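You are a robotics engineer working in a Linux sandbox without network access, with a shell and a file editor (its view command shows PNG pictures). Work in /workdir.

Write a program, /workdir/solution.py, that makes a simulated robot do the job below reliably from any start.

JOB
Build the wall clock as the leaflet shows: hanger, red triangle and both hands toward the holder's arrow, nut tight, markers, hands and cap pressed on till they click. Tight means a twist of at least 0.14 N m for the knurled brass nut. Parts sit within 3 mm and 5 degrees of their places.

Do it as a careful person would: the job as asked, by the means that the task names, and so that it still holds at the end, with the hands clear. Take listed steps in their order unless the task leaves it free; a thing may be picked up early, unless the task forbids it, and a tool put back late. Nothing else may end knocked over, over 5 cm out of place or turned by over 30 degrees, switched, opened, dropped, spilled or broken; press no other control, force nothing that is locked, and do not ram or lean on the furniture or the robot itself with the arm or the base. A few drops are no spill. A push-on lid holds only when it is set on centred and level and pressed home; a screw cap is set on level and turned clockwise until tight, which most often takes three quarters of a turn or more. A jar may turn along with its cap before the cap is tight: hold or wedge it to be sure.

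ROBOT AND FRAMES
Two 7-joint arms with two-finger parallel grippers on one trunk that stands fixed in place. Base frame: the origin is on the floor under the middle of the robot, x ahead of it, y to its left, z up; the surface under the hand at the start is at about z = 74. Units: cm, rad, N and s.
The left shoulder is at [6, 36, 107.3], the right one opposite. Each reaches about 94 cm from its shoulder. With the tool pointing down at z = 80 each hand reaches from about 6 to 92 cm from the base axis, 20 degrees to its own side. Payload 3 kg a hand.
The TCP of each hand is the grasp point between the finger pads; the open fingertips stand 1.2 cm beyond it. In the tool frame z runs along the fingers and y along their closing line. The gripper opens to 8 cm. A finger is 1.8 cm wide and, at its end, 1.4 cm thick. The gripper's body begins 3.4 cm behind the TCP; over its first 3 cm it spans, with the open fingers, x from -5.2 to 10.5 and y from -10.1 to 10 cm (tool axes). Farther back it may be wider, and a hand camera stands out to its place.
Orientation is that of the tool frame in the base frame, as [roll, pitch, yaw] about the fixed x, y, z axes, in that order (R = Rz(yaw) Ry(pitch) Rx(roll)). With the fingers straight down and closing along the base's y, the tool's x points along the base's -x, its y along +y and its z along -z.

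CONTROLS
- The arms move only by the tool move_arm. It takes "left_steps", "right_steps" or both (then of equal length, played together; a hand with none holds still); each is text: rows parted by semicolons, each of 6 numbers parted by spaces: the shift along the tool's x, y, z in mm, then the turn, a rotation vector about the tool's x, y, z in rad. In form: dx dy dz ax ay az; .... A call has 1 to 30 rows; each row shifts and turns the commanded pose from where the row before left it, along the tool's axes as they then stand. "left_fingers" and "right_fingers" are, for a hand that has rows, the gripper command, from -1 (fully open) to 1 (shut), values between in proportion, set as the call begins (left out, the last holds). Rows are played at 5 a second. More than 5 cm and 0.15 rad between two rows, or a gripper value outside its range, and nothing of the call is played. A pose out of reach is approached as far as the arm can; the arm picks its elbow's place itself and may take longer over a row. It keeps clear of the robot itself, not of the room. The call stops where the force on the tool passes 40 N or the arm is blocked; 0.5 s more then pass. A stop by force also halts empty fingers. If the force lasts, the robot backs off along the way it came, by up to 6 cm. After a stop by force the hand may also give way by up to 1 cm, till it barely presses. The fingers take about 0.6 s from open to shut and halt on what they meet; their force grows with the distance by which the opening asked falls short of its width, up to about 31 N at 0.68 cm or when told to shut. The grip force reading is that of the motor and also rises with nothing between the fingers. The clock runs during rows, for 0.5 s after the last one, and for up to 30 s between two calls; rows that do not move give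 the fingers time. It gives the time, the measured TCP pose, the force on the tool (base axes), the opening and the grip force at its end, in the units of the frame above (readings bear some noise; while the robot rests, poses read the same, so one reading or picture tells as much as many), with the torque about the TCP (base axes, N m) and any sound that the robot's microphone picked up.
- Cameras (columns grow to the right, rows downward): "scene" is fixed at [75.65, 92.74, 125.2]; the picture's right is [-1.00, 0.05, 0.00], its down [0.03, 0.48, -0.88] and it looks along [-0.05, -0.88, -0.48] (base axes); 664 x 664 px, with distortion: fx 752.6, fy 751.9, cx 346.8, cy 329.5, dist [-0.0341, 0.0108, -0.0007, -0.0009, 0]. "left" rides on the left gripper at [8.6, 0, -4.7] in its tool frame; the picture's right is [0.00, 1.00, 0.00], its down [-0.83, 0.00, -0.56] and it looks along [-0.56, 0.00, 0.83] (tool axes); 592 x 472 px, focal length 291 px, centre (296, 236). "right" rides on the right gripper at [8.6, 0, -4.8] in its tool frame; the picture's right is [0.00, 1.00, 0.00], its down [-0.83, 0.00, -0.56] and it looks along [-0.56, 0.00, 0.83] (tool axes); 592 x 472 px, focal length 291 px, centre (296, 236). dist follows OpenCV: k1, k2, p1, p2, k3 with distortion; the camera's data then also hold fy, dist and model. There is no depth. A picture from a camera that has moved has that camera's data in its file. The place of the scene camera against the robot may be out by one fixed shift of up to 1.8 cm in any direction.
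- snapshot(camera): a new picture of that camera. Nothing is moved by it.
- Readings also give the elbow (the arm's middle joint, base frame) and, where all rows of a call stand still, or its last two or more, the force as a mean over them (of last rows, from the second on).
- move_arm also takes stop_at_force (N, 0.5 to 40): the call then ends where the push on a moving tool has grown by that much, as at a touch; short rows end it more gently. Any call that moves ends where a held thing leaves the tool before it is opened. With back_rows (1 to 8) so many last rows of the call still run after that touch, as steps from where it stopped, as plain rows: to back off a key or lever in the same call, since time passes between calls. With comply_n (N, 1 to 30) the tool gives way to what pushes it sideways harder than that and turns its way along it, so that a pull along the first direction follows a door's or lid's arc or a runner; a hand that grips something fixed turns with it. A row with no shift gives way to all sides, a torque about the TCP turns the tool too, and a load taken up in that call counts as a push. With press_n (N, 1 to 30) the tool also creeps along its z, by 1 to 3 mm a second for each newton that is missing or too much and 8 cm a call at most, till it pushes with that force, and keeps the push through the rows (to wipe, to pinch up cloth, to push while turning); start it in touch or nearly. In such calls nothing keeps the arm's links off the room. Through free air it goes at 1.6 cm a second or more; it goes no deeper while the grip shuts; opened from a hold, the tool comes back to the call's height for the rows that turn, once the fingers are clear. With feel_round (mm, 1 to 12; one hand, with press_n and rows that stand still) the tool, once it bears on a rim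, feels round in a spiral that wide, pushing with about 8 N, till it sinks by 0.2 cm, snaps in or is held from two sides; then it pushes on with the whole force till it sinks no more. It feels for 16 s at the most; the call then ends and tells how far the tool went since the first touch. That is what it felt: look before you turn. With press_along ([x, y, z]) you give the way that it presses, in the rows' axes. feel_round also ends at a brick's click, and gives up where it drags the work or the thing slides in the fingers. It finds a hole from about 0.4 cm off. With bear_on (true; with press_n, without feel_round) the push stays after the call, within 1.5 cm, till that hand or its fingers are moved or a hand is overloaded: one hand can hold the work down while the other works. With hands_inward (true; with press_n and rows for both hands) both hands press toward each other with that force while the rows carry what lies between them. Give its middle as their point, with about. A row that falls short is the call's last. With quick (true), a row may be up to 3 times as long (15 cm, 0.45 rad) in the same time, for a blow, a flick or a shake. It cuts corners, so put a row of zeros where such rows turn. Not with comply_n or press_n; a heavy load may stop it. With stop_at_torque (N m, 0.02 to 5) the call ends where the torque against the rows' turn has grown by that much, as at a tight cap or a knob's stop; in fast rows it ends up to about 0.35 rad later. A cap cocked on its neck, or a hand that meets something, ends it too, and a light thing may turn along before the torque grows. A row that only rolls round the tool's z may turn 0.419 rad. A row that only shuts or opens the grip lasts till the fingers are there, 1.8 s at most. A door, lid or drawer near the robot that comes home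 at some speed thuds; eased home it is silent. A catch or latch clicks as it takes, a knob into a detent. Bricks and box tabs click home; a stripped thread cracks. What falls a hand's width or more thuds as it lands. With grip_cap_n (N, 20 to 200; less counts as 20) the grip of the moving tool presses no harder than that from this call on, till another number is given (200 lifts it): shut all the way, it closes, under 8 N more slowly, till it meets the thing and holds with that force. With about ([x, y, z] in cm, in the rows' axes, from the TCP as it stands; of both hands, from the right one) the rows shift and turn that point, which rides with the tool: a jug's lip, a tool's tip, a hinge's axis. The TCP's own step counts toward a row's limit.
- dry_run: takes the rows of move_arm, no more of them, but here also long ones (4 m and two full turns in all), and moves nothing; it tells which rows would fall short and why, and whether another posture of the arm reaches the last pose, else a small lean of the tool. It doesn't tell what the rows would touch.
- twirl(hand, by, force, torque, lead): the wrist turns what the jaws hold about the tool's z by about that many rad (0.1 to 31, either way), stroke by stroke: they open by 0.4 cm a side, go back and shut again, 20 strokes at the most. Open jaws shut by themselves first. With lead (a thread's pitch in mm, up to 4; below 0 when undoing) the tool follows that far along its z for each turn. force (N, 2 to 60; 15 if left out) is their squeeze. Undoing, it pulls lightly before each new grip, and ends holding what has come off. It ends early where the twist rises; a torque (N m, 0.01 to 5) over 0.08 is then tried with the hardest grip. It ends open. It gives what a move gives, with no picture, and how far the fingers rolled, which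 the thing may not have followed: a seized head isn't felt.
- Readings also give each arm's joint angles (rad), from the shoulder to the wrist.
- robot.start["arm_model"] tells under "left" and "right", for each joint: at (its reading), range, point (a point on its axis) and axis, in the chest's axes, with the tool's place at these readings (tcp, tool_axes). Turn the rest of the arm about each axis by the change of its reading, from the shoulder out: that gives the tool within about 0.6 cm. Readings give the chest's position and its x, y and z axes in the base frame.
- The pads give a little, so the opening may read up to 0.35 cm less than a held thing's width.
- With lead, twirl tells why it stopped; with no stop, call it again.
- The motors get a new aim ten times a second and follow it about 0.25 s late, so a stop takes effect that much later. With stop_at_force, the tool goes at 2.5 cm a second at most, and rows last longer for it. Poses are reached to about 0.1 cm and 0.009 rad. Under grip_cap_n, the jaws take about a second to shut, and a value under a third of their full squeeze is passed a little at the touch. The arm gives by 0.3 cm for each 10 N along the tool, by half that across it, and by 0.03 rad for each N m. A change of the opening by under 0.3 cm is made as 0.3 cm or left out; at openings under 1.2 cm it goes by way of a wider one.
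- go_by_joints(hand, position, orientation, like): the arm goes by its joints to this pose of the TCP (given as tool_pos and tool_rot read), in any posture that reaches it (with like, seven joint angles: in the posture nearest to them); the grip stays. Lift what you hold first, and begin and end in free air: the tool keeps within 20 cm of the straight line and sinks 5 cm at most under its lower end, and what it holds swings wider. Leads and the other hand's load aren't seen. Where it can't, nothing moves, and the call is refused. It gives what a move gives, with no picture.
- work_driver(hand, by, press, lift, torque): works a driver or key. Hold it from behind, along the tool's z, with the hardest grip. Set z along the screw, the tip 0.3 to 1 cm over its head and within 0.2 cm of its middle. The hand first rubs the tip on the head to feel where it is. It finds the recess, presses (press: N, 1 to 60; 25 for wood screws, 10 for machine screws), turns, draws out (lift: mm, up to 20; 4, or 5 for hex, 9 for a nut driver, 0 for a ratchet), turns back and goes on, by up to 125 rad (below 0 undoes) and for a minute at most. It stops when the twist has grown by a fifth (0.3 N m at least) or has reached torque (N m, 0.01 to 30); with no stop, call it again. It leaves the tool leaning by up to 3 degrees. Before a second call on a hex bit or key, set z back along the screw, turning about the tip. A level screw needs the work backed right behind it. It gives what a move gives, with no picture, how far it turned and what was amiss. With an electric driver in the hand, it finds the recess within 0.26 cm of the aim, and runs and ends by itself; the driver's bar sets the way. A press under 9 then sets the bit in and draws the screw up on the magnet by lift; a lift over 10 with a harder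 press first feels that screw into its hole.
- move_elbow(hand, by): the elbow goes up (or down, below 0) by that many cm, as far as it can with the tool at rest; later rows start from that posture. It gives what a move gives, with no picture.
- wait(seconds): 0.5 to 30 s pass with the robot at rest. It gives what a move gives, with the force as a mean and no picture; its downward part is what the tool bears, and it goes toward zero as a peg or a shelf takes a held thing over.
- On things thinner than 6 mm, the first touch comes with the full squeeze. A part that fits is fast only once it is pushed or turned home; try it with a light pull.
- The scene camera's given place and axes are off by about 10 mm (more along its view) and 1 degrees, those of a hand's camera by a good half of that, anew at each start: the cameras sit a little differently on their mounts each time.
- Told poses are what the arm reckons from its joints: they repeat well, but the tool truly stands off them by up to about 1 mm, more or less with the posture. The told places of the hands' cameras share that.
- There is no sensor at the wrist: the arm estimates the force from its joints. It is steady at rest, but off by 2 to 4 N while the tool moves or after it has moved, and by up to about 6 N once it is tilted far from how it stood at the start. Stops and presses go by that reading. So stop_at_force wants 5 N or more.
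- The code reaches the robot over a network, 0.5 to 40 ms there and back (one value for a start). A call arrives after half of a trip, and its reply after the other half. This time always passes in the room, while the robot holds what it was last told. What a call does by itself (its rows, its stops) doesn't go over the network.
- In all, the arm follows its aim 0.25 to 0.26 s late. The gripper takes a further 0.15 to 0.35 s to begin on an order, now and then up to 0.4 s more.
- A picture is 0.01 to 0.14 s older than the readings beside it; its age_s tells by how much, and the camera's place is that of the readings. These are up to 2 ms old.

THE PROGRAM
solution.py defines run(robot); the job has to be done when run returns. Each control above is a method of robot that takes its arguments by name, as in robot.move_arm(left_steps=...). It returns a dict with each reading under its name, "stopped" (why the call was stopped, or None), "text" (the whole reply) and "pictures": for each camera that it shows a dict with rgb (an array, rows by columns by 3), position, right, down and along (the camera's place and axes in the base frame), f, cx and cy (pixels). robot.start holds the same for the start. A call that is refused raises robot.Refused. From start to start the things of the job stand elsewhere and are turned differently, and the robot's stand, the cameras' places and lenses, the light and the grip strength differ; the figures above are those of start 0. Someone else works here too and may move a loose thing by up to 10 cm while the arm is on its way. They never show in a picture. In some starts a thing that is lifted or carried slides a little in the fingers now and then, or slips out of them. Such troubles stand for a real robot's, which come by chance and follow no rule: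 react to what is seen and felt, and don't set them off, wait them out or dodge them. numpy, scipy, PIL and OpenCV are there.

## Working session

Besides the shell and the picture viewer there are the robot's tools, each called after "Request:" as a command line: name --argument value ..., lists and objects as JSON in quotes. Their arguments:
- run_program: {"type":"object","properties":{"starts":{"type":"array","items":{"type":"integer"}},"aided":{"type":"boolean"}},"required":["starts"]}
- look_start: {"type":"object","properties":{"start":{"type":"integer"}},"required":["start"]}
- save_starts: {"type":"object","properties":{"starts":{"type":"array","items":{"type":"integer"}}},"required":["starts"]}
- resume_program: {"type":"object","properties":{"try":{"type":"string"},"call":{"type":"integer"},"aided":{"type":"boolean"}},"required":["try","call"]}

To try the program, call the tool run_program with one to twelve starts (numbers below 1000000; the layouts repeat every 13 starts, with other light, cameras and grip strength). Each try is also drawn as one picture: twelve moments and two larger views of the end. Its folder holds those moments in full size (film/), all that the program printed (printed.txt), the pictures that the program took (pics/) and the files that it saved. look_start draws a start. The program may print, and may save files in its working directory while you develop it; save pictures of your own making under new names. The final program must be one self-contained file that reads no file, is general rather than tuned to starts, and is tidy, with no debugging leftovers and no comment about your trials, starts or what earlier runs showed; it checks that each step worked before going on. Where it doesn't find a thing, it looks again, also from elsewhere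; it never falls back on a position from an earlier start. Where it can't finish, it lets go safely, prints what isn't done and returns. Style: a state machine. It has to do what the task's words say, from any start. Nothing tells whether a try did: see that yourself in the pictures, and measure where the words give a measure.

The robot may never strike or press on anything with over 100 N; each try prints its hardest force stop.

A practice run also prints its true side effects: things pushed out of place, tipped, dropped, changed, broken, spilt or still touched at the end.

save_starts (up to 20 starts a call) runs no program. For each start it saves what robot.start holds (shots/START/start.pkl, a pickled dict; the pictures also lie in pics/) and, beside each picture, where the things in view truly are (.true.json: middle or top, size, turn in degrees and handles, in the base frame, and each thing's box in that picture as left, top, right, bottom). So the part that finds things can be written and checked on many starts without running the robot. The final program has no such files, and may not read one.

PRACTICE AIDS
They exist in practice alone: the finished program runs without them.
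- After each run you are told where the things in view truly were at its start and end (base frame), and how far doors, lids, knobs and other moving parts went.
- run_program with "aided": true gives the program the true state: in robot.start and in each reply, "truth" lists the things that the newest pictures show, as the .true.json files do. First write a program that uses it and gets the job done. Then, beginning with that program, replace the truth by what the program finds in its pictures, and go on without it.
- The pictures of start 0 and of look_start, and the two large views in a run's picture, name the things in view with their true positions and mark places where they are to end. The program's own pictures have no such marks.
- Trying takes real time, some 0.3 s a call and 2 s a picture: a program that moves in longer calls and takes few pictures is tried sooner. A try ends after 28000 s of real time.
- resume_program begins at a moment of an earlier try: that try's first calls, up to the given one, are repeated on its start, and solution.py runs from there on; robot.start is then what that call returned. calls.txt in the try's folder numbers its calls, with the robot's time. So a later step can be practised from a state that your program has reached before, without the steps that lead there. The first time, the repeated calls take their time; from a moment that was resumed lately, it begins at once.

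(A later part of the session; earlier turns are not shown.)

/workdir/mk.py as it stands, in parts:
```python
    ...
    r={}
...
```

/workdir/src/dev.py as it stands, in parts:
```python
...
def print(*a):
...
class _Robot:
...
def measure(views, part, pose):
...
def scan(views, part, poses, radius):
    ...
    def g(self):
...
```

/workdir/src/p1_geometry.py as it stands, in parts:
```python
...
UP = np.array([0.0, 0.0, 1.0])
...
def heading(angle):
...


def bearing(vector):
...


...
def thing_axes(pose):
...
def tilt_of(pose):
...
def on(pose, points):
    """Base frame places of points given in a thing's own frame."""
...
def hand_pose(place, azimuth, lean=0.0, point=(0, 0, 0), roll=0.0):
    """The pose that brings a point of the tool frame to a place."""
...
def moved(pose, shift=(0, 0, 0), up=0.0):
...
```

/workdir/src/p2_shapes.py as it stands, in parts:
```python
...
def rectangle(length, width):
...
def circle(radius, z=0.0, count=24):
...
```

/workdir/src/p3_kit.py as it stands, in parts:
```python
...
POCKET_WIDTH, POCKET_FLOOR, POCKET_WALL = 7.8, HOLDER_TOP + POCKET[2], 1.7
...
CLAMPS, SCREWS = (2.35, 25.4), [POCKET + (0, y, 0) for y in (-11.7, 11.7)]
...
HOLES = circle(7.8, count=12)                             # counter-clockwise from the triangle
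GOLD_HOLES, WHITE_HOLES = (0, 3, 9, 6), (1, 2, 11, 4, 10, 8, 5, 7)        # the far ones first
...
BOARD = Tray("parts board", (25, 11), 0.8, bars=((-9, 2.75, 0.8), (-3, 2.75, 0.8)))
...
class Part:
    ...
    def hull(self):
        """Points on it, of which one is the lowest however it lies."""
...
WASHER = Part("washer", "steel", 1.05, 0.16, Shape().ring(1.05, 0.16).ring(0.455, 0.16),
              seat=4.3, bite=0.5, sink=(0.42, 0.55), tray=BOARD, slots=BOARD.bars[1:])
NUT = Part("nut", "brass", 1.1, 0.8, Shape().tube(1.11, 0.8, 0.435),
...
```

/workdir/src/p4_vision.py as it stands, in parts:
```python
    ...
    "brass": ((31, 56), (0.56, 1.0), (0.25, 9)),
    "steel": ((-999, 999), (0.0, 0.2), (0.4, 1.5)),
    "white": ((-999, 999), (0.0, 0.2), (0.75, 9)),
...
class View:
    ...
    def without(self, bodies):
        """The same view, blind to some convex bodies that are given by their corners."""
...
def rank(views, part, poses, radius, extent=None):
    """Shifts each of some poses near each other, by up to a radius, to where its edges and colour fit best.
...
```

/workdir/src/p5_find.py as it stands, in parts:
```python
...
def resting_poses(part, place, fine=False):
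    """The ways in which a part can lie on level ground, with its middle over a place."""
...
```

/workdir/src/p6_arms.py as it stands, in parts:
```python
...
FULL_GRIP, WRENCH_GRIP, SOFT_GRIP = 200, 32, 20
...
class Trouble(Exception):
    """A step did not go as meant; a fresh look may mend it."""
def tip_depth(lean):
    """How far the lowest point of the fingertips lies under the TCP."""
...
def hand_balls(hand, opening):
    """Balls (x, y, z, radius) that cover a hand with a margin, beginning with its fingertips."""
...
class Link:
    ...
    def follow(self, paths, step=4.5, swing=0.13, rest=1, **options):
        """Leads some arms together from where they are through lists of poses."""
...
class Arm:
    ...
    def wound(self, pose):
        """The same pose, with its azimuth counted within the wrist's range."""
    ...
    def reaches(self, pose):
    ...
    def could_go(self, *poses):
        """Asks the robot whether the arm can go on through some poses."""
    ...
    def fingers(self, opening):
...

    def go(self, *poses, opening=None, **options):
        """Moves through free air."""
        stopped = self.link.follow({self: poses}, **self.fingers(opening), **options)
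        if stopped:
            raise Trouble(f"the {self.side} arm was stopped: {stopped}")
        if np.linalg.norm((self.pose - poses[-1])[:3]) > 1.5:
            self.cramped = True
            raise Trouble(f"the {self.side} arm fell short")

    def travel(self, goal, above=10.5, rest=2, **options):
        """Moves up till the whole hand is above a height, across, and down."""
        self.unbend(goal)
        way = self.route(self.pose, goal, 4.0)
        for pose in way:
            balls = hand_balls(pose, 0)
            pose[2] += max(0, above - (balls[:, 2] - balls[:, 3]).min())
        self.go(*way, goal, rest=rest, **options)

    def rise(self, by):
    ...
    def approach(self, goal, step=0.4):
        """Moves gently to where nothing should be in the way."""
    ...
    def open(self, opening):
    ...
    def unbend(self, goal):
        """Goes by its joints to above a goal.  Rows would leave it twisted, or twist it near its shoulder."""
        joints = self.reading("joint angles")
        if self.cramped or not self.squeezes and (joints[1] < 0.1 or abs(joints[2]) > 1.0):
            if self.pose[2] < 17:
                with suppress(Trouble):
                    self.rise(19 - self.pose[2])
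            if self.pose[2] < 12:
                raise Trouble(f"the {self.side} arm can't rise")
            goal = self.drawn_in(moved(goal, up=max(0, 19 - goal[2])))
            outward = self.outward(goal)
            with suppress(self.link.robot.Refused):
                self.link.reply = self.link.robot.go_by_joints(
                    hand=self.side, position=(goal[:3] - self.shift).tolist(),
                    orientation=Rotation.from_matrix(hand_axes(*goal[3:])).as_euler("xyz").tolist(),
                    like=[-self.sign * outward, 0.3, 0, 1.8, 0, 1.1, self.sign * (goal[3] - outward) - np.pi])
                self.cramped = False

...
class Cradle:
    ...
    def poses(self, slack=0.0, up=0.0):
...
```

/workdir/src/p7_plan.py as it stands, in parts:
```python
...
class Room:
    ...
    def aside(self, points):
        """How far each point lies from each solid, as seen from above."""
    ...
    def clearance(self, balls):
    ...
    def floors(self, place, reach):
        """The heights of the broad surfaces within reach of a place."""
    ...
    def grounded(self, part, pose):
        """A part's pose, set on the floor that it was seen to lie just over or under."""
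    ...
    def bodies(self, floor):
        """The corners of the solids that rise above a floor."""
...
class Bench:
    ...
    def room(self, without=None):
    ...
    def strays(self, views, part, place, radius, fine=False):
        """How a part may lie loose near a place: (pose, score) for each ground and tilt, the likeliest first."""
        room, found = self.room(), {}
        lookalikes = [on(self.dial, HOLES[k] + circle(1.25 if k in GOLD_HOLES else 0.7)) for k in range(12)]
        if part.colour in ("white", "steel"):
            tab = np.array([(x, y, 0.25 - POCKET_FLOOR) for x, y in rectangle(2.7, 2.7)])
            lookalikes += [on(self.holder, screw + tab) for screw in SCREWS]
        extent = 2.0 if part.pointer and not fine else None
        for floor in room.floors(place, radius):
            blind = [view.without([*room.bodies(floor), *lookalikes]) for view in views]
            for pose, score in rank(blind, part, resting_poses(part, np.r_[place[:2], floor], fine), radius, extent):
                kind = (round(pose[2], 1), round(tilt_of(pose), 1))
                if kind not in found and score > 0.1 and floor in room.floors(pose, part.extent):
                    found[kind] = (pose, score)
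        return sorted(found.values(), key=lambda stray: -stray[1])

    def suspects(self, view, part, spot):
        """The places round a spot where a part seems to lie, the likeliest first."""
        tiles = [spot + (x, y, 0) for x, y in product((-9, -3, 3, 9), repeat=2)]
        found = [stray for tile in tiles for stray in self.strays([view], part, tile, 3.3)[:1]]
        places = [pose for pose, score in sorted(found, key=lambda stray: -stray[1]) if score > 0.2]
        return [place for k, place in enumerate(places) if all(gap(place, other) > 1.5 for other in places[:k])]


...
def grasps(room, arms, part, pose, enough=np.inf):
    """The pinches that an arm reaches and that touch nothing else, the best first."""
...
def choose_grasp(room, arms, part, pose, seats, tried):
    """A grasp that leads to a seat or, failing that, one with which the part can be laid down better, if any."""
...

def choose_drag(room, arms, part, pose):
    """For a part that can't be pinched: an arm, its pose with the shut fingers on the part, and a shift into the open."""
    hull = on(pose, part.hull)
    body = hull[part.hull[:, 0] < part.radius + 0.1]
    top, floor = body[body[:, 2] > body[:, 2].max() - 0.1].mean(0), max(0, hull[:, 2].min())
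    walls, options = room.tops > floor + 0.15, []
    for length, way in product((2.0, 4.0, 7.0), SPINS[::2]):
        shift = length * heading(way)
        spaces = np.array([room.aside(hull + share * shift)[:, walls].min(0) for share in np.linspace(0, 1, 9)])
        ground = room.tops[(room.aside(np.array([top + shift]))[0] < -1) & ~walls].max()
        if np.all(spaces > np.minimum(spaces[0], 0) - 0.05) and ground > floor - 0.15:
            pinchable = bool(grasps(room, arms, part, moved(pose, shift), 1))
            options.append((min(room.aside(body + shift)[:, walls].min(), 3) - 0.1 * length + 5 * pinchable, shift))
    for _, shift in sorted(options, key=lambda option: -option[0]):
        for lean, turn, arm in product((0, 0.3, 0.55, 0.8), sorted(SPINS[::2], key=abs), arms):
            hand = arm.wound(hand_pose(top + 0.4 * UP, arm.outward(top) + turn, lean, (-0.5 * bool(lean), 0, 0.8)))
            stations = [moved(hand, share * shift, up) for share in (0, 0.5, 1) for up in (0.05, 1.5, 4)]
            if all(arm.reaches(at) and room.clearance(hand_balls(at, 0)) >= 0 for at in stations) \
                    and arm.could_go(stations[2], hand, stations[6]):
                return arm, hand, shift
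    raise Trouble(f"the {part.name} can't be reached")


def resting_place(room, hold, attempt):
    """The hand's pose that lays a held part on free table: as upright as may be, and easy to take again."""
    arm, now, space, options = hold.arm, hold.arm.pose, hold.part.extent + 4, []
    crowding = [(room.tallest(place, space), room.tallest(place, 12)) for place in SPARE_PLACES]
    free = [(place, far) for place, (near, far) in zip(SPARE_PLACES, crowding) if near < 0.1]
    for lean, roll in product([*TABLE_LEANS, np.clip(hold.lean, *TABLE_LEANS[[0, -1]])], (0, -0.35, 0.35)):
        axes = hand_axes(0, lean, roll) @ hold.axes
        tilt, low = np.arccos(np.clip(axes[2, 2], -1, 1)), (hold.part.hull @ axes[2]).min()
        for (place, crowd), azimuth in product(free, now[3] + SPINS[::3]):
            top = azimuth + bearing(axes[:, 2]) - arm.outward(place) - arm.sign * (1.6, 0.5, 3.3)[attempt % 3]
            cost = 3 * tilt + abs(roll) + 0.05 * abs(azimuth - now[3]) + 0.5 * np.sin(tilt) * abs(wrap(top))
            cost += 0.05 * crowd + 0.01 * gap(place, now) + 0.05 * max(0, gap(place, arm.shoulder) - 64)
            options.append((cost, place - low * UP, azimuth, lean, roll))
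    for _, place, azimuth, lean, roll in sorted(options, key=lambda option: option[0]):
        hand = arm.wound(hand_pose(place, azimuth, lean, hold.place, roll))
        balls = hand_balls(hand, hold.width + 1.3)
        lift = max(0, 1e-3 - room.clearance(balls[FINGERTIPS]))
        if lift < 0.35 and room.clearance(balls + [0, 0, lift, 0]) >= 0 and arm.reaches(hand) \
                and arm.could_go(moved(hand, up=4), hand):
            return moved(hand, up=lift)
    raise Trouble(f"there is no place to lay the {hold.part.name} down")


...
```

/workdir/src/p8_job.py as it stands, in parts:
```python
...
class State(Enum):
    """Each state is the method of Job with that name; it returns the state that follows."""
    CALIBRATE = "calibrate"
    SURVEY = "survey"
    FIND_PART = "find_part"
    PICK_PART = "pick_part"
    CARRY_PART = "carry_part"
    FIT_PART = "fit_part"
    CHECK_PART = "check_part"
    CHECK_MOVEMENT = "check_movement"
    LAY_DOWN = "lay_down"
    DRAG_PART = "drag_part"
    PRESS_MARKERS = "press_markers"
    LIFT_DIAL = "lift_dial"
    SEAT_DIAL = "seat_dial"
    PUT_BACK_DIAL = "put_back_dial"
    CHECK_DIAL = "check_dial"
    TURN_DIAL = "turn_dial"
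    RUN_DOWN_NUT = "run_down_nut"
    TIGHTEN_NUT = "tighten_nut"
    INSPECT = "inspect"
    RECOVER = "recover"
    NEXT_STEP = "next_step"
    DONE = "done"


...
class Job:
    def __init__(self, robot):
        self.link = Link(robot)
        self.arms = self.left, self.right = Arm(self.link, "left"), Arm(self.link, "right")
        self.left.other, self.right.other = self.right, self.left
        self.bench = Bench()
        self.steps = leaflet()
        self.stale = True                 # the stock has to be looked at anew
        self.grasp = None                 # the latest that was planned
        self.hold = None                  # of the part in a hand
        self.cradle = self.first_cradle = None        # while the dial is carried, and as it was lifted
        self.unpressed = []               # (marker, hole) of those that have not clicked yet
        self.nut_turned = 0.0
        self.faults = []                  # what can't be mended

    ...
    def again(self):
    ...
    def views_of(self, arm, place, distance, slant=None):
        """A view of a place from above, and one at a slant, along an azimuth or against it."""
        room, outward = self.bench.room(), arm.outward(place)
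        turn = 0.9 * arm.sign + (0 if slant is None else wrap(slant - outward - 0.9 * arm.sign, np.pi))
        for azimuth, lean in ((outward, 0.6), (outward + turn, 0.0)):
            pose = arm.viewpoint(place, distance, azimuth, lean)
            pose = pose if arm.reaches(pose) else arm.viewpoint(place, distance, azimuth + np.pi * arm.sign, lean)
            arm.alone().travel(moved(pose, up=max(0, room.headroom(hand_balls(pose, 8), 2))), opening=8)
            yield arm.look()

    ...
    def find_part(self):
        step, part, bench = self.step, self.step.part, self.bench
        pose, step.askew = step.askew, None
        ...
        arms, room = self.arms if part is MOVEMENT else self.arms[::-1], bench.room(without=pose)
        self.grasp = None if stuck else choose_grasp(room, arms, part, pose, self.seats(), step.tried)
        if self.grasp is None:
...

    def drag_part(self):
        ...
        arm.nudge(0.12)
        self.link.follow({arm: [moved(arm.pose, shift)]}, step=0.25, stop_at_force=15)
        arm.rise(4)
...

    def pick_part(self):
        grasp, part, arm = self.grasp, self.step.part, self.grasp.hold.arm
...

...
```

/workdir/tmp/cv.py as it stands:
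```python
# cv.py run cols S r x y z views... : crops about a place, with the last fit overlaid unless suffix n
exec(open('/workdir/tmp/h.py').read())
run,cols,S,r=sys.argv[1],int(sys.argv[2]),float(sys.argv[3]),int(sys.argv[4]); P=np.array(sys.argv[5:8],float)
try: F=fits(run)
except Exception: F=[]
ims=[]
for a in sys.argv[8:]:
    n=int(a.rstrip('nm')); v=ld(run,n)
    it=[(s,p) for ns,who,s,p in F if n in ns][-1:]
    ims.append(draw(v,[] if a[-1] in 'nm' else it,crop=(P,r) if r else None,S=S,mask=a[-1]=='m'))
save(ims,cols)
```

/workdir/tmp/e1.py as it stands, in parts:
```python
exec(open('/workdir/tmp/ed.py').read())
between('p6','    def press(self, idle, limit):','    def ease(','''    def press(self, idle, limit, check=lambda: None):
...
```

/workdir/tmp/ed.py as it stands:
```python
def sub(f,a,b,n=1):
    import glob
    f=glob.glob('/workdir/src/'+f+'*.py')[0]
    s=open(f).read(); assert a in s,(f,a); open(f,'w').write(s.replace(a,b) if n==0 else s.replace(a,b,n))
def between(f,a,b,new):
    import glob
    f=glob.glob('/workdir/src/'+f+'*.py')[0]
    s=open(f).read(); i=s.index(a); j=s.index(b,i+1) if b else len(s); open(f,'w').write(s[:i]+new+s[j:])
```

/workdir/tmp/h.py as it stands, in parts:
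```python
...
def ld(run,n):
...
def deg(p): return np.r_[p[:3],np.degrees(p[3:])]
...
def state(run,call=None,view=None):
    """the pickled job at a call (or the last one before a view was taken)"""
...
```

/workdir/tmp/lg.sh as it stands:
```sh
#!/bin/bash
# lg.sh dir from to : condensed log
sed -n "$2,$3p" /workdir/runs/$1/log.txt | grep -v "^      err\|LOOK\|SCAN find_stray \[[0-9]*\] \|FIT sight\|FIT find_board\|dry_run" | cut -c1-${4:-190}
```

```bash
cd /workdir; cat > tmp/e2.py <<'E'
exec(open('/workdir/tmp/ed.py').read())
sub('p3','''slots=BOARD.bars[1:])''','''slots=BOARD.bars[1:],
              rests=(0.0, 0.3, 0.6, 0.95))''')
between('p6','    def go(self, *poses','    def travel(','''    def go(self, *poses, opening=None, leeway=1.5, **options):
        """Moves through free air."""
        stopped = self.link.follow({self: poses}, **self.fingers(opening), **options)
        if stopped:
            raise Trouble(f"the {self.side} arm was stopped: {stopped}")
        short = np.linalg.norm((self.pose - poses[-1])[:3])
        self.cramped |= short > 1.5
        if short > leeway:
            raise Trouble(f"the {self.side} arm fell short")

''')
sub('p6','''        if self.cramped or not self.squeezes and (joints[1] < 0.1 or abs(joints[2]) > 1.0):''','''        twisted = joints[1] < 0.1 or abs(joints[2]) > 1.0 or abs(joints[4]) > 2.2
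        if self.cramped or twisted and not self.squeezes:''')
sub('p8','''hand_balls(pose, 8), 2))), opening=8)''','''hand_balls(pose, 8), 2))), opening=8, leeway=7)''')
sub('p7','''def resting_place(''','''def choose_shove(room, arms, part, pose):
    """For a clock hand on edge: an arm, its pose beside the hub, and the shift that tips it upright, if there is room."""
    axis = thing_axes(pose)[:, 2]
    if part.pointer and abs(axis[2]) < 0.5:
        shift = -2.4 * heading(bearing(axis))
        start = on(pose, part.height * UP) - 0.5 * shift + (0.3 + tip_depth(0)) * UP
        for arm, turn in product(arms, (0, np.pi)):
            hand = arm.wound(hand_pose(start, bearing(axis) + turn))
            stations = [moved(hand, share * shift, up) for share in (0, 0.5, 1) for up in (0, 1.5, 4)]
            if passable(room, arm, stations):
                return arm, hand, shift
    return None


def resting_place(''')
between('p7','''            if all(arm.reaches(at) and room.clearance(hand_balls(at, 0))''','''                return arm, hand, shift
    raise''','''            if passable(room, arm, stations):
''')
sub('p7','''def choose_drag(''','''def passable(room, arm, stations):
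    """Whether a hand with shut fingers has room, and its arm the reach, for some poses."""
    return all(arm.reaches(at) and room.clearance(hand_balls(at, 0)) >= 0 for at in stations) \\
        and arm.could_go(moved(stations[0], up=4), stations[0], stations[-1])


def choose_drag(''')
sub('p8','''    DRAG_PART = "drag_part"
''','''    DRAG_PART = "drag_part"
    TIP_PART = "tip_part"
''')
sub('p8','''        self.grasp = None if stuck else choose_grasp(''','''        self.shove = None if stuck else choose_shove(room, arms, part, pose)
        if self.shove is not None:
            return State.TIP_PART
        self.grasp = None if stuck else choose_grasp(''')
sub('p8','''        self.grasp = None                 # the latest that was planned''','''        self.grasp = self.shove = None    # the latest that were planned''')
between('p8','''        self.link.follow({arm: [moved(arm.pose, shift)]}, step=0.25, stop_at_force=15)''','''    def pick_part(''','''        return self.stroke(arm, shift)

    def tip_part(self):
        """Tips a clock hand that stands on edge onto its underside."""
        arm, hand, shift = self.shove
        arm.travel(moved(hand, up=1.5), opening=0, grip_cap_n=SOFT_GRIP)
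        arm.approach(hand)
        return self.stroke(arm, shift)

    def stroke(self, arm, shift):
        """Ends a drag or a shove, after which the part has to be found anew."""
        step, pose = self.step, self.step.hints[0]
        self.link.follow({arm: [moved(arm.pose, shift)]}, step=0.25, stop_at_force=15)
        arm.rise(4)
        arm.open(2)
        step.hints, step.troubles, self.stale = (moved(pose, shift), pose), step.troubles + 1, True
        return self.again()

''')
E
python tmp/e2.py; python tmp/cv.py 51.29 2 2.5 120 78.5 3.7 0.6 81n 82n 83n 86n
cat > tmp/t1.py <<'E'
exec(open('/workdir/tmp/h.py').read())
b=state('51.29',view=81).bench
v=ld('51.29',81)
t=time.time()
for p in b.suspects(v,WASHER,np.array([78.56,4.18,0]))[:4]: print(deg(p))
print(time.time()-t)
vs=[ld('51.29',n) for n in (82,83)]
for pose,score in b.strays(vs,WASHER,np.array([78.5,3.7,0]),1.5,fine=True)[:4]:
    p,s=measure(vs,WASHER,pose); print(deg(pose),score,deg(p),s,scan(vs,WASHER,[p],0)[1])
E
python tmp/t1.py
```

```text
[ 86.671  -5.204   1.654  27.215  47.139 -30.   ]
[  80.413    3.917    1.754   52.576  -14.088 -105.   ]
[  82.023    3.907    0.854   47.139  -27.215 -120.   ]
[ 84.486   4.088   1.754  54.431  -0.    -90.   ]
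6.097811698913574
[ 78.938   3.885   1.754 -54.431   0.     90.   ] 0.2724984586238861 [ 78.935   3.882   1.754 -54.431   0.     90.   ] 0.4453125 0.25571775436401367
[ 78.938   3.885   1.654 -54.431   0.     90.   ] 0.2512889802455902 [ 78.94    3.862   1.654 -54.431   0.     90.   ] 0.4765625 0.26434245705604553
[ 78.973   3.986   1.493  27.273  20.928 -52.5  ] 0.21682363748550415 [ 78.907   4.02    1.493  27.273  20.928 -52.5  ] 0.375 0.22714993357658386
[ 78.91    3.986   1.393  27.273  20.928 -52.5  ] 0.19669793546199799 [ 78.854   3.989   1.393  27.273  20.928 -52.5  ] 0.3671875 0.21564356982707977
```

View /workdir/tmp/a.png

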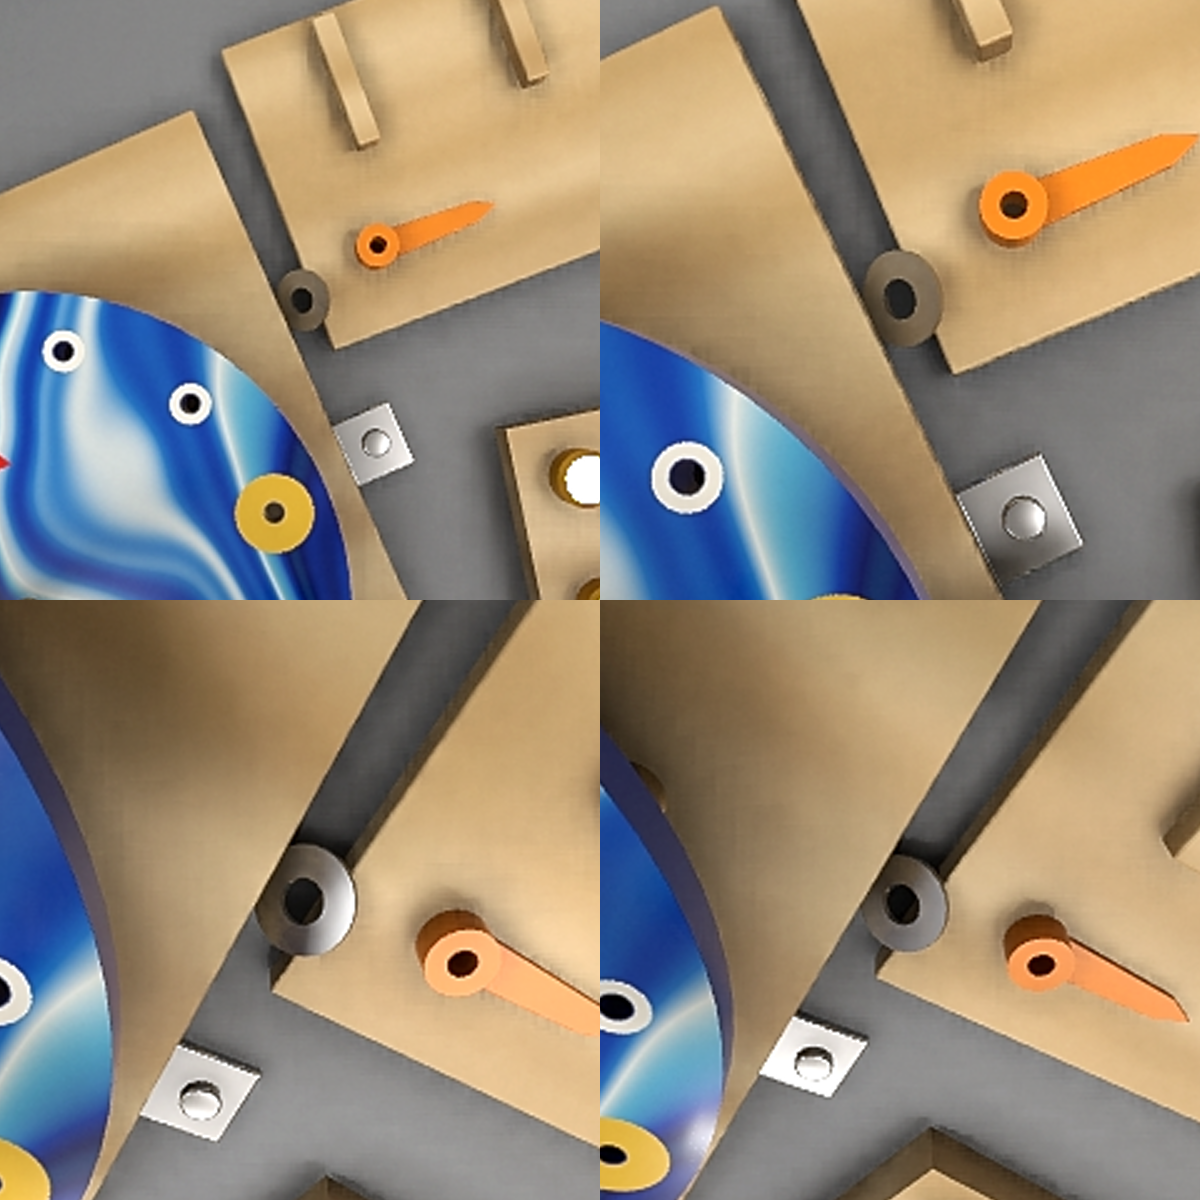

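```bash
cd /workdir; cat > tmp/e3.py <<'E'
exec(open('/workdir/tmp/ed.py').read())
sub('p4','''"steel": ((-999, 999), (0.0, 0.2), (0.4, 1.5))''','''"steel": ((-999, 999), (0.0, 0.3), (0.4, 1.5))''')
between('p7','''        room, found = self.room(), {}''','''    def suspects(''','''        room, found = self.room(), []
        lookalikes = [on(self.dial, HOLES[k] + circle(1.25 if k in GOLD_HOLES else 0.7)) for k in range(12)]
        if part.colour in ("white", "steel"):
            tab = np.array([(x, y, 0.25 - POCKET_FLOOR) for x, y in rectangle(2.7, 2.7)])
            lookalikes += [on(self.holder, screw + tab) for screw in SCREWS]
        extent = 2.0 if part.pointer and not fine else None
        for floor in room.floors(place, radius):
            poses = resting_poses(part, np.r_[place[:2], floor], fine)
            ledge = part.flat and any(floor + 0.3 < top < floor + 1.6 for top in room.floors(place, radius))
            for over in (0, 1.3) if ledge else (0,):      # it may lie behind a low edge, or lean on it
                blind = [view.without([*room.bodies(floor + over), *lookalikes]) for view in views]
                found += [(pose, score) for pose, score in rank(blind, part, poses, radius, extent)
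                          if score > 0.1 and floor in room.floors(pose, part.extent)]
        kinds = {}
        for pose, score in sorted(found, key=lambda stray: -stray[1]):
            kinds.setdefault((round(pose[2], 1), round(tilt_of(pose), 1)), (pose, score))
        return list(kinds.values())

''')
E
python tmp/e3.py; cat >> tmp/t1.py <<'E'
job=state('51.29',view=81)
p=b.room().grounded(WASHER,measure(vs,WASHER,b.strays(vs,WASHER,np.array([78.5,3.7,0]),1.5,fine=True)[0][0])[0]); print(deg(p))
for a in job.arms: a.could_go=lambda *a:True
job.step.holes=[None]
G=grasps(b.room(),job.arms,WASHER,p); print(len(G),[(g.hold.arm.side,deg(g.hand),g.grazing) for g in G[:3]])
try: print(choose_drag(b.room(),job.arms,WASHER,p))
except Trouble as e: print(e)
E
python tmp/t1.py
```

```text
[ 78.407   3.62    1.654 -52.576 -14.088 105.   ]
[86.496 -5.736  1.654  0.    54.431  0.   ]
[ 84.702   4.084   0.854  52.576  14.088 -75.   ]
[ 89.832  15.907   0.854 -27.215  47.139  30.   ]
9.66731333732605
[ 78.568   3.593   0.593 -34.083  -4.487  97.5  ] 0.5394139289855957 [ 78.56    3.614   0.593 -34.083  -4.487  97.5  ] 0.765625 0.5214238166809082
[ 78.617   3.635   0.854 -53.965   7.105  82.5  ] 0.4047873020172119 [ 78.542   3.608   0.549 -36.346   1.555  82.5  ] 0.7734375 0.5545240044593811
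[ 78.488   3.658   0.31   14.886   8.594 -60.   ] 0.37461864948272705 [ 78.483   3.655   0.31   14.886   8.594 -60.   ] 0.4140625 0.3432747423648834
[ 78.938   3.885   1.754 -54.431   0.     90.   ] 0.3339787721633911 [ 78.935   3.882   1.754 -54.431   0.     90.   ] 0.4453125 0.3395048677921295
[ 78.56    3.614   0.593 -34.083  -4.487  97.5  ]
0 []
(<__main__.Arm object at 0x7fe789160f50>, array([78.873,  2.809,  2.585, -0.427,  0.3  ,  0.   ]), array([2., 0., 0.]))
```

```bash
cd /workdir; cat > tmp/e4.py <<'E'
exec(open('/workdir/tmp/ed.py').read())
sub('p7','''    top, floor = body[body[:, 2] > body[:, 2].max() - 0.1].mean(0), max(0, hull[:, 2].min())
''','''    top = body[body[:, 2] > body[:, 2].max() - 0.1].mean(0)
    under = (room.aside(np.array([top]))[0] < 0) & (room.tops < top[2])       # it may lean on a low edge
    floor = max(hull[:, 2].min(), room.tops[under].max())
''')
E
python tmp/e4.py; python tmp/t1.py | tail -1; grep -n "STATE" runs/051_start29/log.txt | sed -n '/washer/p' | head -6; python mk.py "resume=51.31:1598:cap,51.29:219:nut,51.28:1191:minute"
```

```text
(<__main__.Arm object at 0x7f75757e0e90>, array([78.866,  3.023,  2.585,  0.492,  0.3  ,  0.   ]), array([ 1.732, -1.   ,  0.   ]))
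363:STATE find_part washer call 207 t 356.8
367:STATE pick_part washer call 209 t 362.4
378:STATE carry_part washer call 216 t 374.6
383:STATE recover washer call 218 t 378.6
385:STATE find_part washer call 219 t 380.6
539:STATE recover washer call 358 t 639.5
2397 lines
```

Request:
resume_program --try "051_start31" --call 1598 --aided true

```text
start 31: the program ran to its end; ended at 3124 s after 112 calls; force stops 0; side effects: none; picture: runs/052_start31/film.png
truly, at the start (base frame, cm): clock movement middle [86.9, 34.6, 77.4], turned -16.0 degrees; red rubber spacer middle [84.6, -5.6, 75.8], turned -91.0 degrees; blue resin dial middle [64.2, 39.2, 80.5], turned -129.0 degrees; steel washer middle [84.5, -11.6, 75.7], turned -91.0 degrees; knurled brass nut middle [84.5, -17.6, 75.2], turned -91.0 degrees; large gold marker middle [59.1, -1.3, 75.6], turned -87.0 degrees; large gold marker middle [59.3, -5.5, 75.6], turned -87.0 degrees; large gold marker middle [63.5, -1.1, 75.6], turned -87.0 degrees; large gold marker middle [63.7, -5.3, 75.6], turned -87.0 degrees; small white marker middle [59.5, -9.7, 75.6], turned -87.0 degrees; small white marker middle [59.8, -13.9, 75.6], turned -87.0 degrees; small white marker middle [60.0, -18.1, 75.6], turned -87.0 degrees; small white marker middle [60.2, -22.3, 75.6], turned -87.0 degrees; small white marker middle [63.9, -9.5, 75.6], turned -87.0 degrees; small white marker middle [64.1, -13.7, 75.6], turned -87.0 degrees; small white marker middle [64.4, -17.9, 75.6], turned -87.0 degrees
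truly, at the end (base frame, cm): clock movement middle [74.3, 15.1, 78.3], turned -90.0 degrees; red rubber spacer middle [73.1, 15.0, 77.1], turned 94.0 degrees; blue resin dial middle [73.0, 15.1, 77.8], turned -91.0 degrees; steel washer middle [73.0, 15.1, 78.4], turned -75.0 degrees; knurled brass nut middle [73.1, 15.1, 78.9], turned -43.0 degrees; large gold marker middle [72.9, 7.3, 78.5], turned 167.0 degrees; large gold marker middle [80.8, 14.9, 78.5], turned -59.0 degrees; large gold marker middle [65.2, 15.2, 78.5], turned -37.0 degrees; large gold marker middle [73.1, 22.9, 78.5], turned -55.0 degrees; small white marker middle [69.0, 8.4, 78.5], turned -95.0 degrees; small white marker middle [66.3, 19.1, 78.5], turned 22.0 degrees; small white marker middle [77.0, 21.8, 78.5], turned -56.0 degrees; small white marker middle [69.2, 21.9, 78.5], turned -60.0 degrees; small white marker middle [66.2, 11.3, 78.5], turned -134.0 degrees; small white marker middle [79.8, 18.9, 78.5], turned -57.0 degrees; small white marker middle [79.7, 11.1, 78.5], turned -64.0 degrees
minute hand: the minute hand has turned in the fingers
minute hand: the minute hand can't be made out in the fingers
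minute hand: the minute hand has turned in the fingers
not done: cap, last inspection
```

Request:
resume_program --try "051_start29" --call 219 --aided true

```text
start 29: the program ran to its end; ended at 529 s after 45 calls; force stops 0; side effects: none; picture: runs/053_start29/film.png
truly, at the start (base frame, cm): clock movement middle [81.7, 41.7, 77.4], turned -7.0 degrees; red rubber spacer middle [84.6, -0.6, 75.8], turned -93.0 degrees; blue resin dial middle [61.0, 40.0, 80.5], turned -135.0 degrees; steel washer middle [84.2, -6.6, 75.7], turned -93.0 degrees; knurled brass nut middle [83.9, -12.6, 75.2], turned -93.0 degrees; large gold marker middle [65.1, -1.4, 75.6], turned -102.0 degrees; large gold marker middle [64.2, -5.5, 75.6], turned -102.0 degrees; large gold marker middle [69.4, -2.3, 75.6], turned -102.0 degrees; large gold marker middle [68.5, -6.4, 75.6], turned -102.0 degrees; small white marker middle [63.4, -9.6, 75.6], turned -102.0 degrees; small white marker middle [62.5, -13.7, 75.6], turned -102.0 degrees; small white marker middle [61.6, -17.8, 75.6], turned -102.0 degrees; small white marker middle [60.8, -21.9, 75.6], turned -102.0 degrees; small white marker middle [67.7, -10.5, 75.6], turned -102.0 degrees; small white marker middle [66.8, -14.6, 75.6], turned -102.0 degrees; small white marker middle [65.9, -18.7, 75.6], turned -102.0 degrees
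truly, at the end (base frame, cm): clock movement middle [74.2, 15.0, 78.3], turned -90.0 degrees; blue resin dial middle [72.9, 15.0, 77.8], turned -91.0 degrees; steel washer middle [78.9, 3.6, 74.6], turned 70.0 degrees; knurled brass nut middle [84.0, -12.7, 75.2], turned -93.0 degrees; large gold marker middle [65.1, -1.4, 75.6], turned -102.0 degrees; large gold marker middle [64.2, -5.5, 75.6], turned -102.0 degrees; large gold marker middle [69.4, -2.3, 75.6], turned -102.0 degrees; large gold marker middle [68.5, -6.4, 75.6], turned -102.0 degrees; small white marker middle [63.4, -9.6, 75.6], turned -102.0 degrees; small white marker middle [62.5, -13.7, 75.6], turned -102.0 degrees; small white marker middle [61.6, -17.8, 75.6], turned -102.0 degrees; small white marker middle [60.8, -21.9, 75.6], turned -102.0 degrees; small white marker middle [67.7, -10.5, 75.6], turned -102.0 degrees; small white marker middle [66.8, -14.6, 75.6], turned -102.0 degrees; small white marker middle [65.9, -18.7, 75.6], turned -102.0 degrees; small white marker middle [65.1, -22.9, 75.6], turned -102.0 degrees
washer: the washer can't be reached
olution.py", line 580, in rank
    _, score, _, corner = cv2.minMaxLoc(np.mean([plan.scores(pose) for plan in plans], 0))
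                                                 ~~~~~~~~~~~^^^^^^
  File "solution.py", line 564, in scores
    edges = self.means(across, spots, halves[halves.sum(1) > 5]).min(0)
    return umr_minimum(a, axis, None, out, keepdims, initial, where)
ValueError: zero-size array to reduction operation minimum which has no identity
```

Request:
resume_program --try "051_start28" --call 1191 --aided true

```text
start 28: the program ran to its end; ended at 2303 s after 78 calls; force stops 0; side effects: none; picture: runs/054_start28/film.png
truly, at the start (base frame, cm): clock movement middle [86.8, 37.9, 77.4], turned -18.0 degrees; red rubber spacer middle [84.8, -3.5, 75.8], turned -88.0 degrees; blue resin dial middle [66.9, 44.7, 80.5], turned -129.0 degrees; steel washer middle [85.0, -9.5, 75.7], turned -88.0 degrees; knurled brass nut middle [85.2, -15.5, 75.2], turned -88.0 degrees; large gold marker middle [60.4, -0.5, 75.6], turned -91.0 degrees; large gold marker middle [60.3, -4.7, 75.6], turned -91.0 degrees; large gold marker middle [64.8, -0.6, 75.6], turned -91.0 degrees; large gold marker middle [64.7, -4.8, 75.6], turned -91.0 degrees; small white marker middle [60.3, -8.9, 75.6], turned -91.0 degrees; small white marker middle [60.2, -13.1, 75.6], turned -91.0 degrees; small white marker middle [60.1, -17.3, 75.6], turned -91.0 degrees; small white marker middle [60.0, -21.5, 75.6], turned -91.0 degrees; small white marker middle [64.7, -9.0, 75.6], turned -91.0 degrees; small white marker middle [64.6, -13.2, 75.6], turned -91.0 degrees; small white marker middle [64.5, -17.4, 75.6], turned -91.0 degrees
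truly, at the end (base frame, cm): clock movement middle [74.3, 15.1, 78.3], turned -90.0 degrees; blue resin dial middle [73.0, 15.1, 77.8], turned -91.0 degrees; knurled brass nut middle [73.1, 15.1, 78.9], turned -36.0 degrees; large gold marker middle [72.8, 7.3, 78.5], turned 172.0 degrees; large gold marker middle [80.8, 14.9, 78.5], turned -74.0 degrees; large gold marker middle [65.2, 15.2, 78.5], turned -74.0 degrees; large gold marker middle [73.2, 22.9, 78.5], turned -69.0 degrees; small white marker middle [68.9, 8.4, 78.5], turned 115.0 degrees; small white marker middle [69.3, 21.9, 78.5], turned 155.0 degrees; small white marker middle [79.7, 11.0, 78.5], turned -64.0 degrees; small white marker middle [66.3, 19.1, 78.5], turned -62.0 degrees; small white marker middle [79.9, 18.8, 78.5], turned -73.0 degrees; small white marker middle [77.1, 21.7, 78.5], turned -56.0 degrees; small white marker middle [76.7, 8.2, 78.5], turned -71.0 degrees; small white marker middle [66.2, 11.3, 78.5], turned -66.0 degrees; short hour hand middle [74.9, 15.0, 79.8], turned -92.0 degrees
not done: minute hand, cap, last inspection
```

```bash
cd /workdir; tmp/lg.sh 052_start31 1 400 170 | grep -v "SCAN\|points_so" | head -120
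```

```text
STATE fit_part minute hand call 1598 t 2935.4
   #1599 r 15 [72.9  14.93  8.13] F [ 2.4 -0.7  2.4] tz 0.01 op 1.28 30.1 stop_at_force=6
   MOVED clock movement [74.1, 14.9, 78.3] -90.0 0
   MOVED red rubber spacer [72.9, 14.8, 77.1] 94.0 0
   MOVED blue resin dial [72.8, 14.9, 77.8] -91.0 0
   MOVED steel washer [72.8, 14.9, 78.4] -75.0 0
   MOVED knurled brass nut [72.9, 14.9, 78.9] -43.0 0
   MOVED large gold marker [72.7, 7.1, 78.5] 167.0 0
   MOVED large gold marker [80.6, 14.8, 78.5] -59.0 0
   MOVED large gold marker [65.0, 15.0, 78.5] -37.0 0
   MOVED large gold marker [73.0, 22.7, 78.5] -55.0 0
   MOVED small white marker [68.8, 8.2, 78.5] -95.0 0
   MOVED small white marker [66.2, 18.9, 78.5] 22.0 0
   MOVED small white marker [76.9, 21.6, 78.5] -56.0 0
   MOVED small white marker [69.1, 21.7, 78.5] -60.0 0
   MOVED small white marker [66.0, 11.1, 78.5] -134.0 0
   MOVED small white marker [79.7, 18.7, 78.5] -57.0 0
   MOVED small white marker [79.5, 10.9, 78.5] -64.0 0
   MEAS [394] [72.87 15.02  6.56  0.74  0.93 -1.52] d [-0.04  0.    0.    0.    0.   -0.73] 0.85 T nut [72.9, 14.9, 78.9] -43.0 0
   #1601 r 3 [72.95 14.95  8.11] F [ 1.3 -1.3  8.2] tz 0.04 op 1.28 30.1
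   MEAS [395] [72.92 15.04  6.54  0.83  0.86 -1.63] d [-0.    0.    0.    0.    0.   -0.11] 0.81 T nut [72.9, 14.9, 78.9] -43.0 0
   #1603 r 3 [72.97 14.97  8.1 ] F [ 1.1 -2.6 10.9] tz 0.04 op 1.28 30.1
   MEAS [396] [72.93 15.04  6.53  0.88  0.74 -2.41] d [-0.02 -0.02  0.    0.    0.   -0.76] 0.88 T nut [72.9, 14.9, 78.9] -43.0 0
   #1605 r 3 [72.97 14.98  8.09] F [ 0.2 -3.3 12.5] tz 0.03 op 1.28 30.4
   MEAS [397] [72.92 15.04  6.52  0.88  0.74 -3.86] d [-0.01 -0.01  0.    0.    0.   -1.45] 0.81 T nut [72.9, 14.9, 78.9] -43.0 0
   MEAS [398] [72.92 15.04  6.52  0.88  0.74 -3.89] d [-0.    0.    0.    0.    0.   -0.03] 0.83 T nut [72.9, 14.9, 78.9] -43.0 0
   #1608 r 3 [72.92 14.95  8.1 ] F [2.8 0.3 6.8] tz 0.03 op 1.26 30.1
   #1609 r 3 [72.94 14.96  8.1 ] F [2.6 0.1 4.1] tz 0.04 op 1.26 30.0
   #1610 r 3 [72.89 14.95  8.1 ] F [3.2 0.1 1. ] tz 0.01 op 1.26 29.8
PRINT minute hand: the minute hand has turned in the fingers
STATE recover minute hand call 1610 t 2947.8
   #1611 r 3 [72.9  14.99  9.57] F [ 1.3 -1.   1.4] tz -0.03 op 1.26 30.3
STATE carry_part minute hand call 1611 t 2949.0
   #1613 r 5 [72.81 14.92 11.35] F [2.  0.1 0.8] tz 0.02 op 1.26 29.6
   MEAS [399] [72.76 14.95  9.78  0.68  0.76 -1.4 ] d [-0.   -0.01  0.    0.    0.   -0.68] 0.91 T dial [72.8, 14.9, 77.8] -91.0 0
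   #1615 r 4 [72.86 14.87  9.73] F [2.3 0.2 1.9] tz 0.13 op 1.26 30.1
   MEAS [400] [72.8  14.91  8.16  0.57  0.84 -0.22] d [-0.01  0.01  0.    0.    0.    0.03] 0.92 T dial [72.8, 14.9, 77.8] -91.0 0
   #1617 r 3 [72.87 14.95  9.55] F [ 2.3 -1.2  1.3] tz 0.09 op 1.26 29.9
STATE fit_part minute hand call 1617 t 2954.0
   #1618 r 15 [72.89 14.96  8.1 ] F [ 3.  -1.6  3.5] tz 0.19 op 1.26 29.7 stop_at_force=6
   MEAS [401] [72.85 15.02  6.53  0.7   1.3  -0.97] d [ 0.03  0.02  0.    0.    0.   -0.14] 0.84 T dial [72.8, 14.9, 77.8] -91.0 0
   #1620 r 3 [72.92 14.99  8.09] F [ 2.2 -3.4  9.6] tz 0.19 op 1.26 29.6
   MEAS [402] [72.92 15.06  6.52  0.93  0.93 -1.05] d [ 0.04  0.    0.    0.    0.   -0.03] 0.84 T nut [72.9, 14.9, 78.9] -43.0 0
   #1622 r 3 [72.93 14.99  8.08] F [ 0.6 -4.7 12.7] tz 0.19 op 1.26 29.9
   MEAS [403] [72.93 15.06  6.51  0.93  0.93 -1.36] d [-0.   -0.    0.    0.    0.   -0.31] 0.81 T nut [72.9, 14.9, 78.9] -43.0 0
   #1624 r 3 [72.96 15.01  8.06] F [ 0.1 -5.2 14. ] tz 0.19 op 1.26 30.2
   MEAS [404] [72.92 15.05  6.49  0.98  0.9  -3.25] d [-0.05 -0.03  0.    0.    0.   -1.9 ] 0.79 T nut [72.9, 14.9, 78.9] -43.0 0
   MEAS [405] [72.91 15.05  6.49  0.98  0.9  -4.1 ] d [-0.01  0.    0.    0.    0.   -0.84] 0.65 T nut [72.9, 14.9, 78.9] -43.0 0
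PRINT minute hand: the minute hand can't be made out in the fingers
STATE recover minute hand call 1626 t 2962.2
   #1627 r 3 [72.87 14.93  8.75] F [ 2.   0.1 -0.5] tz -0.07 op 1.22 30.2
STATE carry_part minute hand call 1627 t 2964.2
   #1629 r 6 [72.85 15.01 11.29] F [ 1.3 -0.9 -0.2] tz 0.0 op 1.22 29.9
   MEAS [406] [72.81 15.01  9.72 -1.04 -1.24 -4.89] d [ 0.01 -0.03  0.   -1.7  -2.49 -4.07] 0.87 T dial [72.8, 14.9, 77.8] -91.0 0
   #1631 r 4 [72.77 14.98  9.81] F [ 3.  -1.7  1. ] tz 0.09 op 1.22 30.3
   MEAS [407] [72.74 15.    8.24 -0.5  -1.82 -0.73] d [-0.01  0.02  0.    0.    0.   -0.05] 0.91 T dial [72.8, 14.9, 77.8] -91.0 0
   #1633 r 3 [72.75 14.91  9.52] F [ 1.5 -1.9  0.5] tz -0.08 op 1.22 30.2
STATE fit_part minute hand call 1633 t 2969.3
   #1634 r 15 [72.87 14.92  9.17] F [1.2 0.3 1.3] tz -0.01 op 1.22 29.5 stop_at_force=6 STOP stopped in row 6 (right hand): the force on the tool changed by as much as wa
   #1635 r 3 [73.08 15.14  8.03] F [0.5 1.  2.1] tz 0.0 op 1.21 30.0 press_n=8 feel_round=2.5 STOP stopped in row 3 (right hand): it sank and bears again, or is held from
   MEAS [408] [73.05 15.13  6.46 -1.04 -1.71 -3.12] d [ 0.   -0.02  0.    0.    0.   -2.35] 0.85 T nut [73.1, 15.1, 78.9] -43.0 0
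   MEAS [409] [73.04 15.15  6.46 -1.04 -1.71 -3.55] d [-0.01  0.02  0.    0.    0.   -0.42] 0.75 T dial [73.0, 15.1, 77.8] -91.0 0
PRINT minute hand: the minute hand has turned in the fingers
STATE recover minute hand call 1637 t 2976.3
   #1638 r 3 [73.15 15.21  9.5 ] F [ 1.7 -0.5  1.1] tz -0.01 op 1.21 29.8
STATE lay_down minute hand call 1638 t 2978.2
   #1640 r 30 [ 70.95 -13.44   4.71] F [ 0.   0.5 -0.4] tz -0.25 op 1.21 30.0
   #1641 r 28 [ 69.04 -39.11   3.24] F [ 1.4 -1.4 -0.3] tz -0.09 op 1.21 30.1
   #1642 r 14 [ 69.05 -39.09   1.9 ] F [ 1.8 -0.9  4.1] tz -0.01 op 1.21 30.1 stop_at_force=6
   #1643 r 4 [ 69.05 -39.1    1.91] F [ 2.5 -1.3  0.2] tz -0.03 op 2.3 0.0 right=0.43
   #1644 r 4 [ 69.07 -39.06   5.72] F [ 1.3 -0.9  1.1] tz 0.03 op 2.3 0.0
STATE find_part minute hand call 1644 t 2997.9
   #1645 r 30 [ 64.09 -20.65  24.57] F [ 0.6  0.9 -0.4] tz -0.19 op 7.99 0.1 right=-1.0
   #1646 r 19 [ 61.31 -10.21  35.33] F [ 1.7 -0.7 -0.2] tz -0.04 op 7.99 0.1 right=-1.0
   #1648 go_by_joints (None, 'right', array([ 0. ,  0.2, -0.1,  2.5, -0.3, -0.2, -2.9]))
   #1649 r 5 [ 61.54 -38.86  17.2 ] F [ 0.5 -0.2  1. ] tz 0.1 op 7.99 0.0 right=-1.0
   #1651 r 5 [ 64.38 -39.14  15.54] F [-0.9 -1.7  0.4] tz 0.27 op 7.99 0.1 right=-1.0
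   #1653 r 16 [ 70.17 -43.75  15.52] F [1.3 0.8 2.1] tz 0.0 op 7.99 0.0 right=-1.0
   MEAS [412, 413] [ 69.01 -39.07   0.     0.     0.    -6.71] d [ 0.04 -0.03  0.    0.    0.    0.35] 0.81 
   MEAS [412, 413] [  69.02  -39.14    0.96  -22.12 -172.45  171.63] d [ 0.06 -0.01  0.16  1.49  5.93 -0.83] 0.88 
   MEAS [412, 413] [ 68.96 -39.53   0.7  -89.23  11.75 -10.49] d [-0.03 -0.09  0.    0.    0.   -2.99] 0.52 
   GRASP right [  68.73  -39.11    1.45 -186.32  -29.48   -0.13] lean after 2.52 w 1.4 2.7 [0. 0. 2.] cpu 0.2
STATE pick_part minute hand call 1655 t 3022.7
   #1656 r 22 [ 68.64 -39.31   6.45] F [0.5 1.2 0. ] tz -0.14 op 2.7 0.1 right=0.32
   FIT pick_part [414] [  68.94  -39.04    0.88  -22.12 -172.45  171.17] d [-0.09  0.1   0.01  0.    0.   -0.47] 0.87 
   #1658 r 5 [ 68.62 -39.07   3.43] F [ 0.6 -1.5  0.4] tz 0.17 op 2.7 0.1
   FIT pick_part [414, 415] [  68.95  -39.04    0.86  -22.12 -172.45  171.17] d [ 0.01 -0.01 -0.02  0.    0.    0.  ] 0.82 
   #1660 r 6 [ 68.61 -39.26   1.76] F [ 1.1 -1.3 -0.8] tz 0.05 op 2.7 0.1 stop_at_force=12
   #1661 r 5 [ 68.61 -39.26   1.54] F [ 0.7 -0.8  2.4] tz 0.08 op 2.7 0.0 stop_at_force=5
   #1662 r 8 [ 68.58 -39.24   1.53] F [0.5 0.  5.6] tz 0.06 op 1.29 30.2 grip_cap_n=200 right=1.0
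   #1663 r 4 [ 68.58 -39.23   3.36] F [ 0.7 -1.4  0.3] tz 0.08 op 1.29 30.0
STATE carry_part minute hand call 1663 t 3040.4
STATE lay_down minute hand call 1663 t 3040.4
   #1665 r 27 [ 68.58 -38.62   8.11] F [-0.4  0.5  0.8] tz 0.05 op 1.24 29.7 Q [ 1.   1.  -1.   2.1 -0.5  0.1 -1.3]
   #1666 r 14 [ 68.62 -38.55   6.94] F [-0.1  0.3  2.2] tz 0.12 op 1.26 29.8 stop_at_force=6 STOP stopped in row 13 (right hand): the force on the tool changed by as much
   #1667 r 4 [ 68.62 -38.56   6.94] F [-0.1  0.4  1.5] tz 0.1 op 2.24 0.1 right=0.43
   #1668 r 4 [ 68.56 -38.62  10.86] F [ 0.8  0.  -0.9] tz -0.16 op 2.24 0.1 Q [ 1.   0.9 -1.   2.2 -0.5  0.1 -1.4]
STATE find_part minute hand call 1668 t 3052.8
   #1669 r 7 [ 68.52 -38.6   18.96] F [ 1.2  0.6 -0.2] tz -0.12 op 2.24 0.1 Q [ 1.1  0.7 -1.1  2.2 -0.6  0.2 -1.5]
   #1670 go_by_joints (None, 'right', array([ 0. ,  0.2, -0.1,  2.5, -0.4, -0.2, -2.8]))
   #1671 r 5 [ 61.54 -38.74  17.21] F [ 0.6 -0.1 -0.2] tz 0.06 op 7.99 0.0 right=-1.0
   #1673 r 6 [ 65.51 -44.78  14.79] F [ 0.8 -0.1  1.2] tz 0.02 op 7.99 0.1 right=-1.0
   #1675 r 23 [ 66.85 -48.88  14.67] F [0.7 0.5 0.1] tz -0.06 op 7.99 0.1 right=-1.0
   MEAS [417, 418] [ 70.1  -45.31   0.26  -1.28   1.35 136.51] d [-0.03 -0.08  0.26 -1.28  1.35  0.15] 0.91 
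   MEAS [417, 418] [ 70.11 -45.29   1.02  26.81 171.31  25.07] d [ -0.03  -0.06   0.22 -96.26  40.04  68.22] 0.89 
   MEAS [417, 418] [ 69.76 -45.6    0.7  -63.64  63.64 134.88] d [-0.01 -0.02  0.    0.    0.   -0.12] 0.58 
   GRASP right [  70.14  -45.28    1.54 -178.96   21.43    1.33] lean after 0.35 w 1.4 2.7 [0. 0. 2.] cpu 1.2
STATE pick_part minute hand call 1677 t 3070.6
   #1678 r 13 [ 70.07 -45.39   6.47] F [0.6 0.5 0.8] tz -0.07 op 2.75 0.0 right=0.32
   FIT pick_part [419] [ 70.2  -45.19   0.04  -1.28   1.35 136.54] d [0.1  0.12 0.01 0.   0.   0.03] 0.98 
   #1680 r 4 [ 70.24 -45.36   3.52] F [ 1.2  0.9 -0.6] tz -0.04 op 2.75 0.0
   FIT pick_part [419, 420] [ 70.2  -45.19   0.07  -1.28   1.35 136.56] d [-0.01 -0.    0.04  0.    0.    0.01] 0.96 
   #1682 r 5 [ 70.17 -45.31   1.89] F [1.8 0.7 1.4] tz -0.21 op 2.75 0.0 stop_at_force=12
   #1683 r 4 [ 70.17 -45.27   1.57] F [1.  0.4 1.1] tz -0.3 op 2.75 0.1 stop_at_force=5
   #1684 r 8 [ 70.14 -45.27   1.58] F [0.5 0.6 0.3] tz -0.17 op 1.29 30.0 grip_cap_n=200 right=1.0
   #1685 r 4 [ 70.13 -45.31   3.57] F [1.8 1.7 0.3] tz -0.31 op 1.29 29.5
STATE carry_part minute hand call 1685 t 3086.5
   #1687 r 30 [72.35  4.28  8.13] F [ 1.3 -1.2  1.5] tz 0.09 op 1.29 30.2
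   #1688 r 10 [72.9  14.91 11.32] F [ 2.3 -1.6 -0.2] tz 0.01 op 1.29 29.4
   MEAS [421] [72.83 14.95  9.81  0.17 -0.   -0.97] d [-0.07 -0.07  0.    0.    0.   -0.27] 0.93 T dial [73.0, 15.1, 77.8] -91.0 0
```

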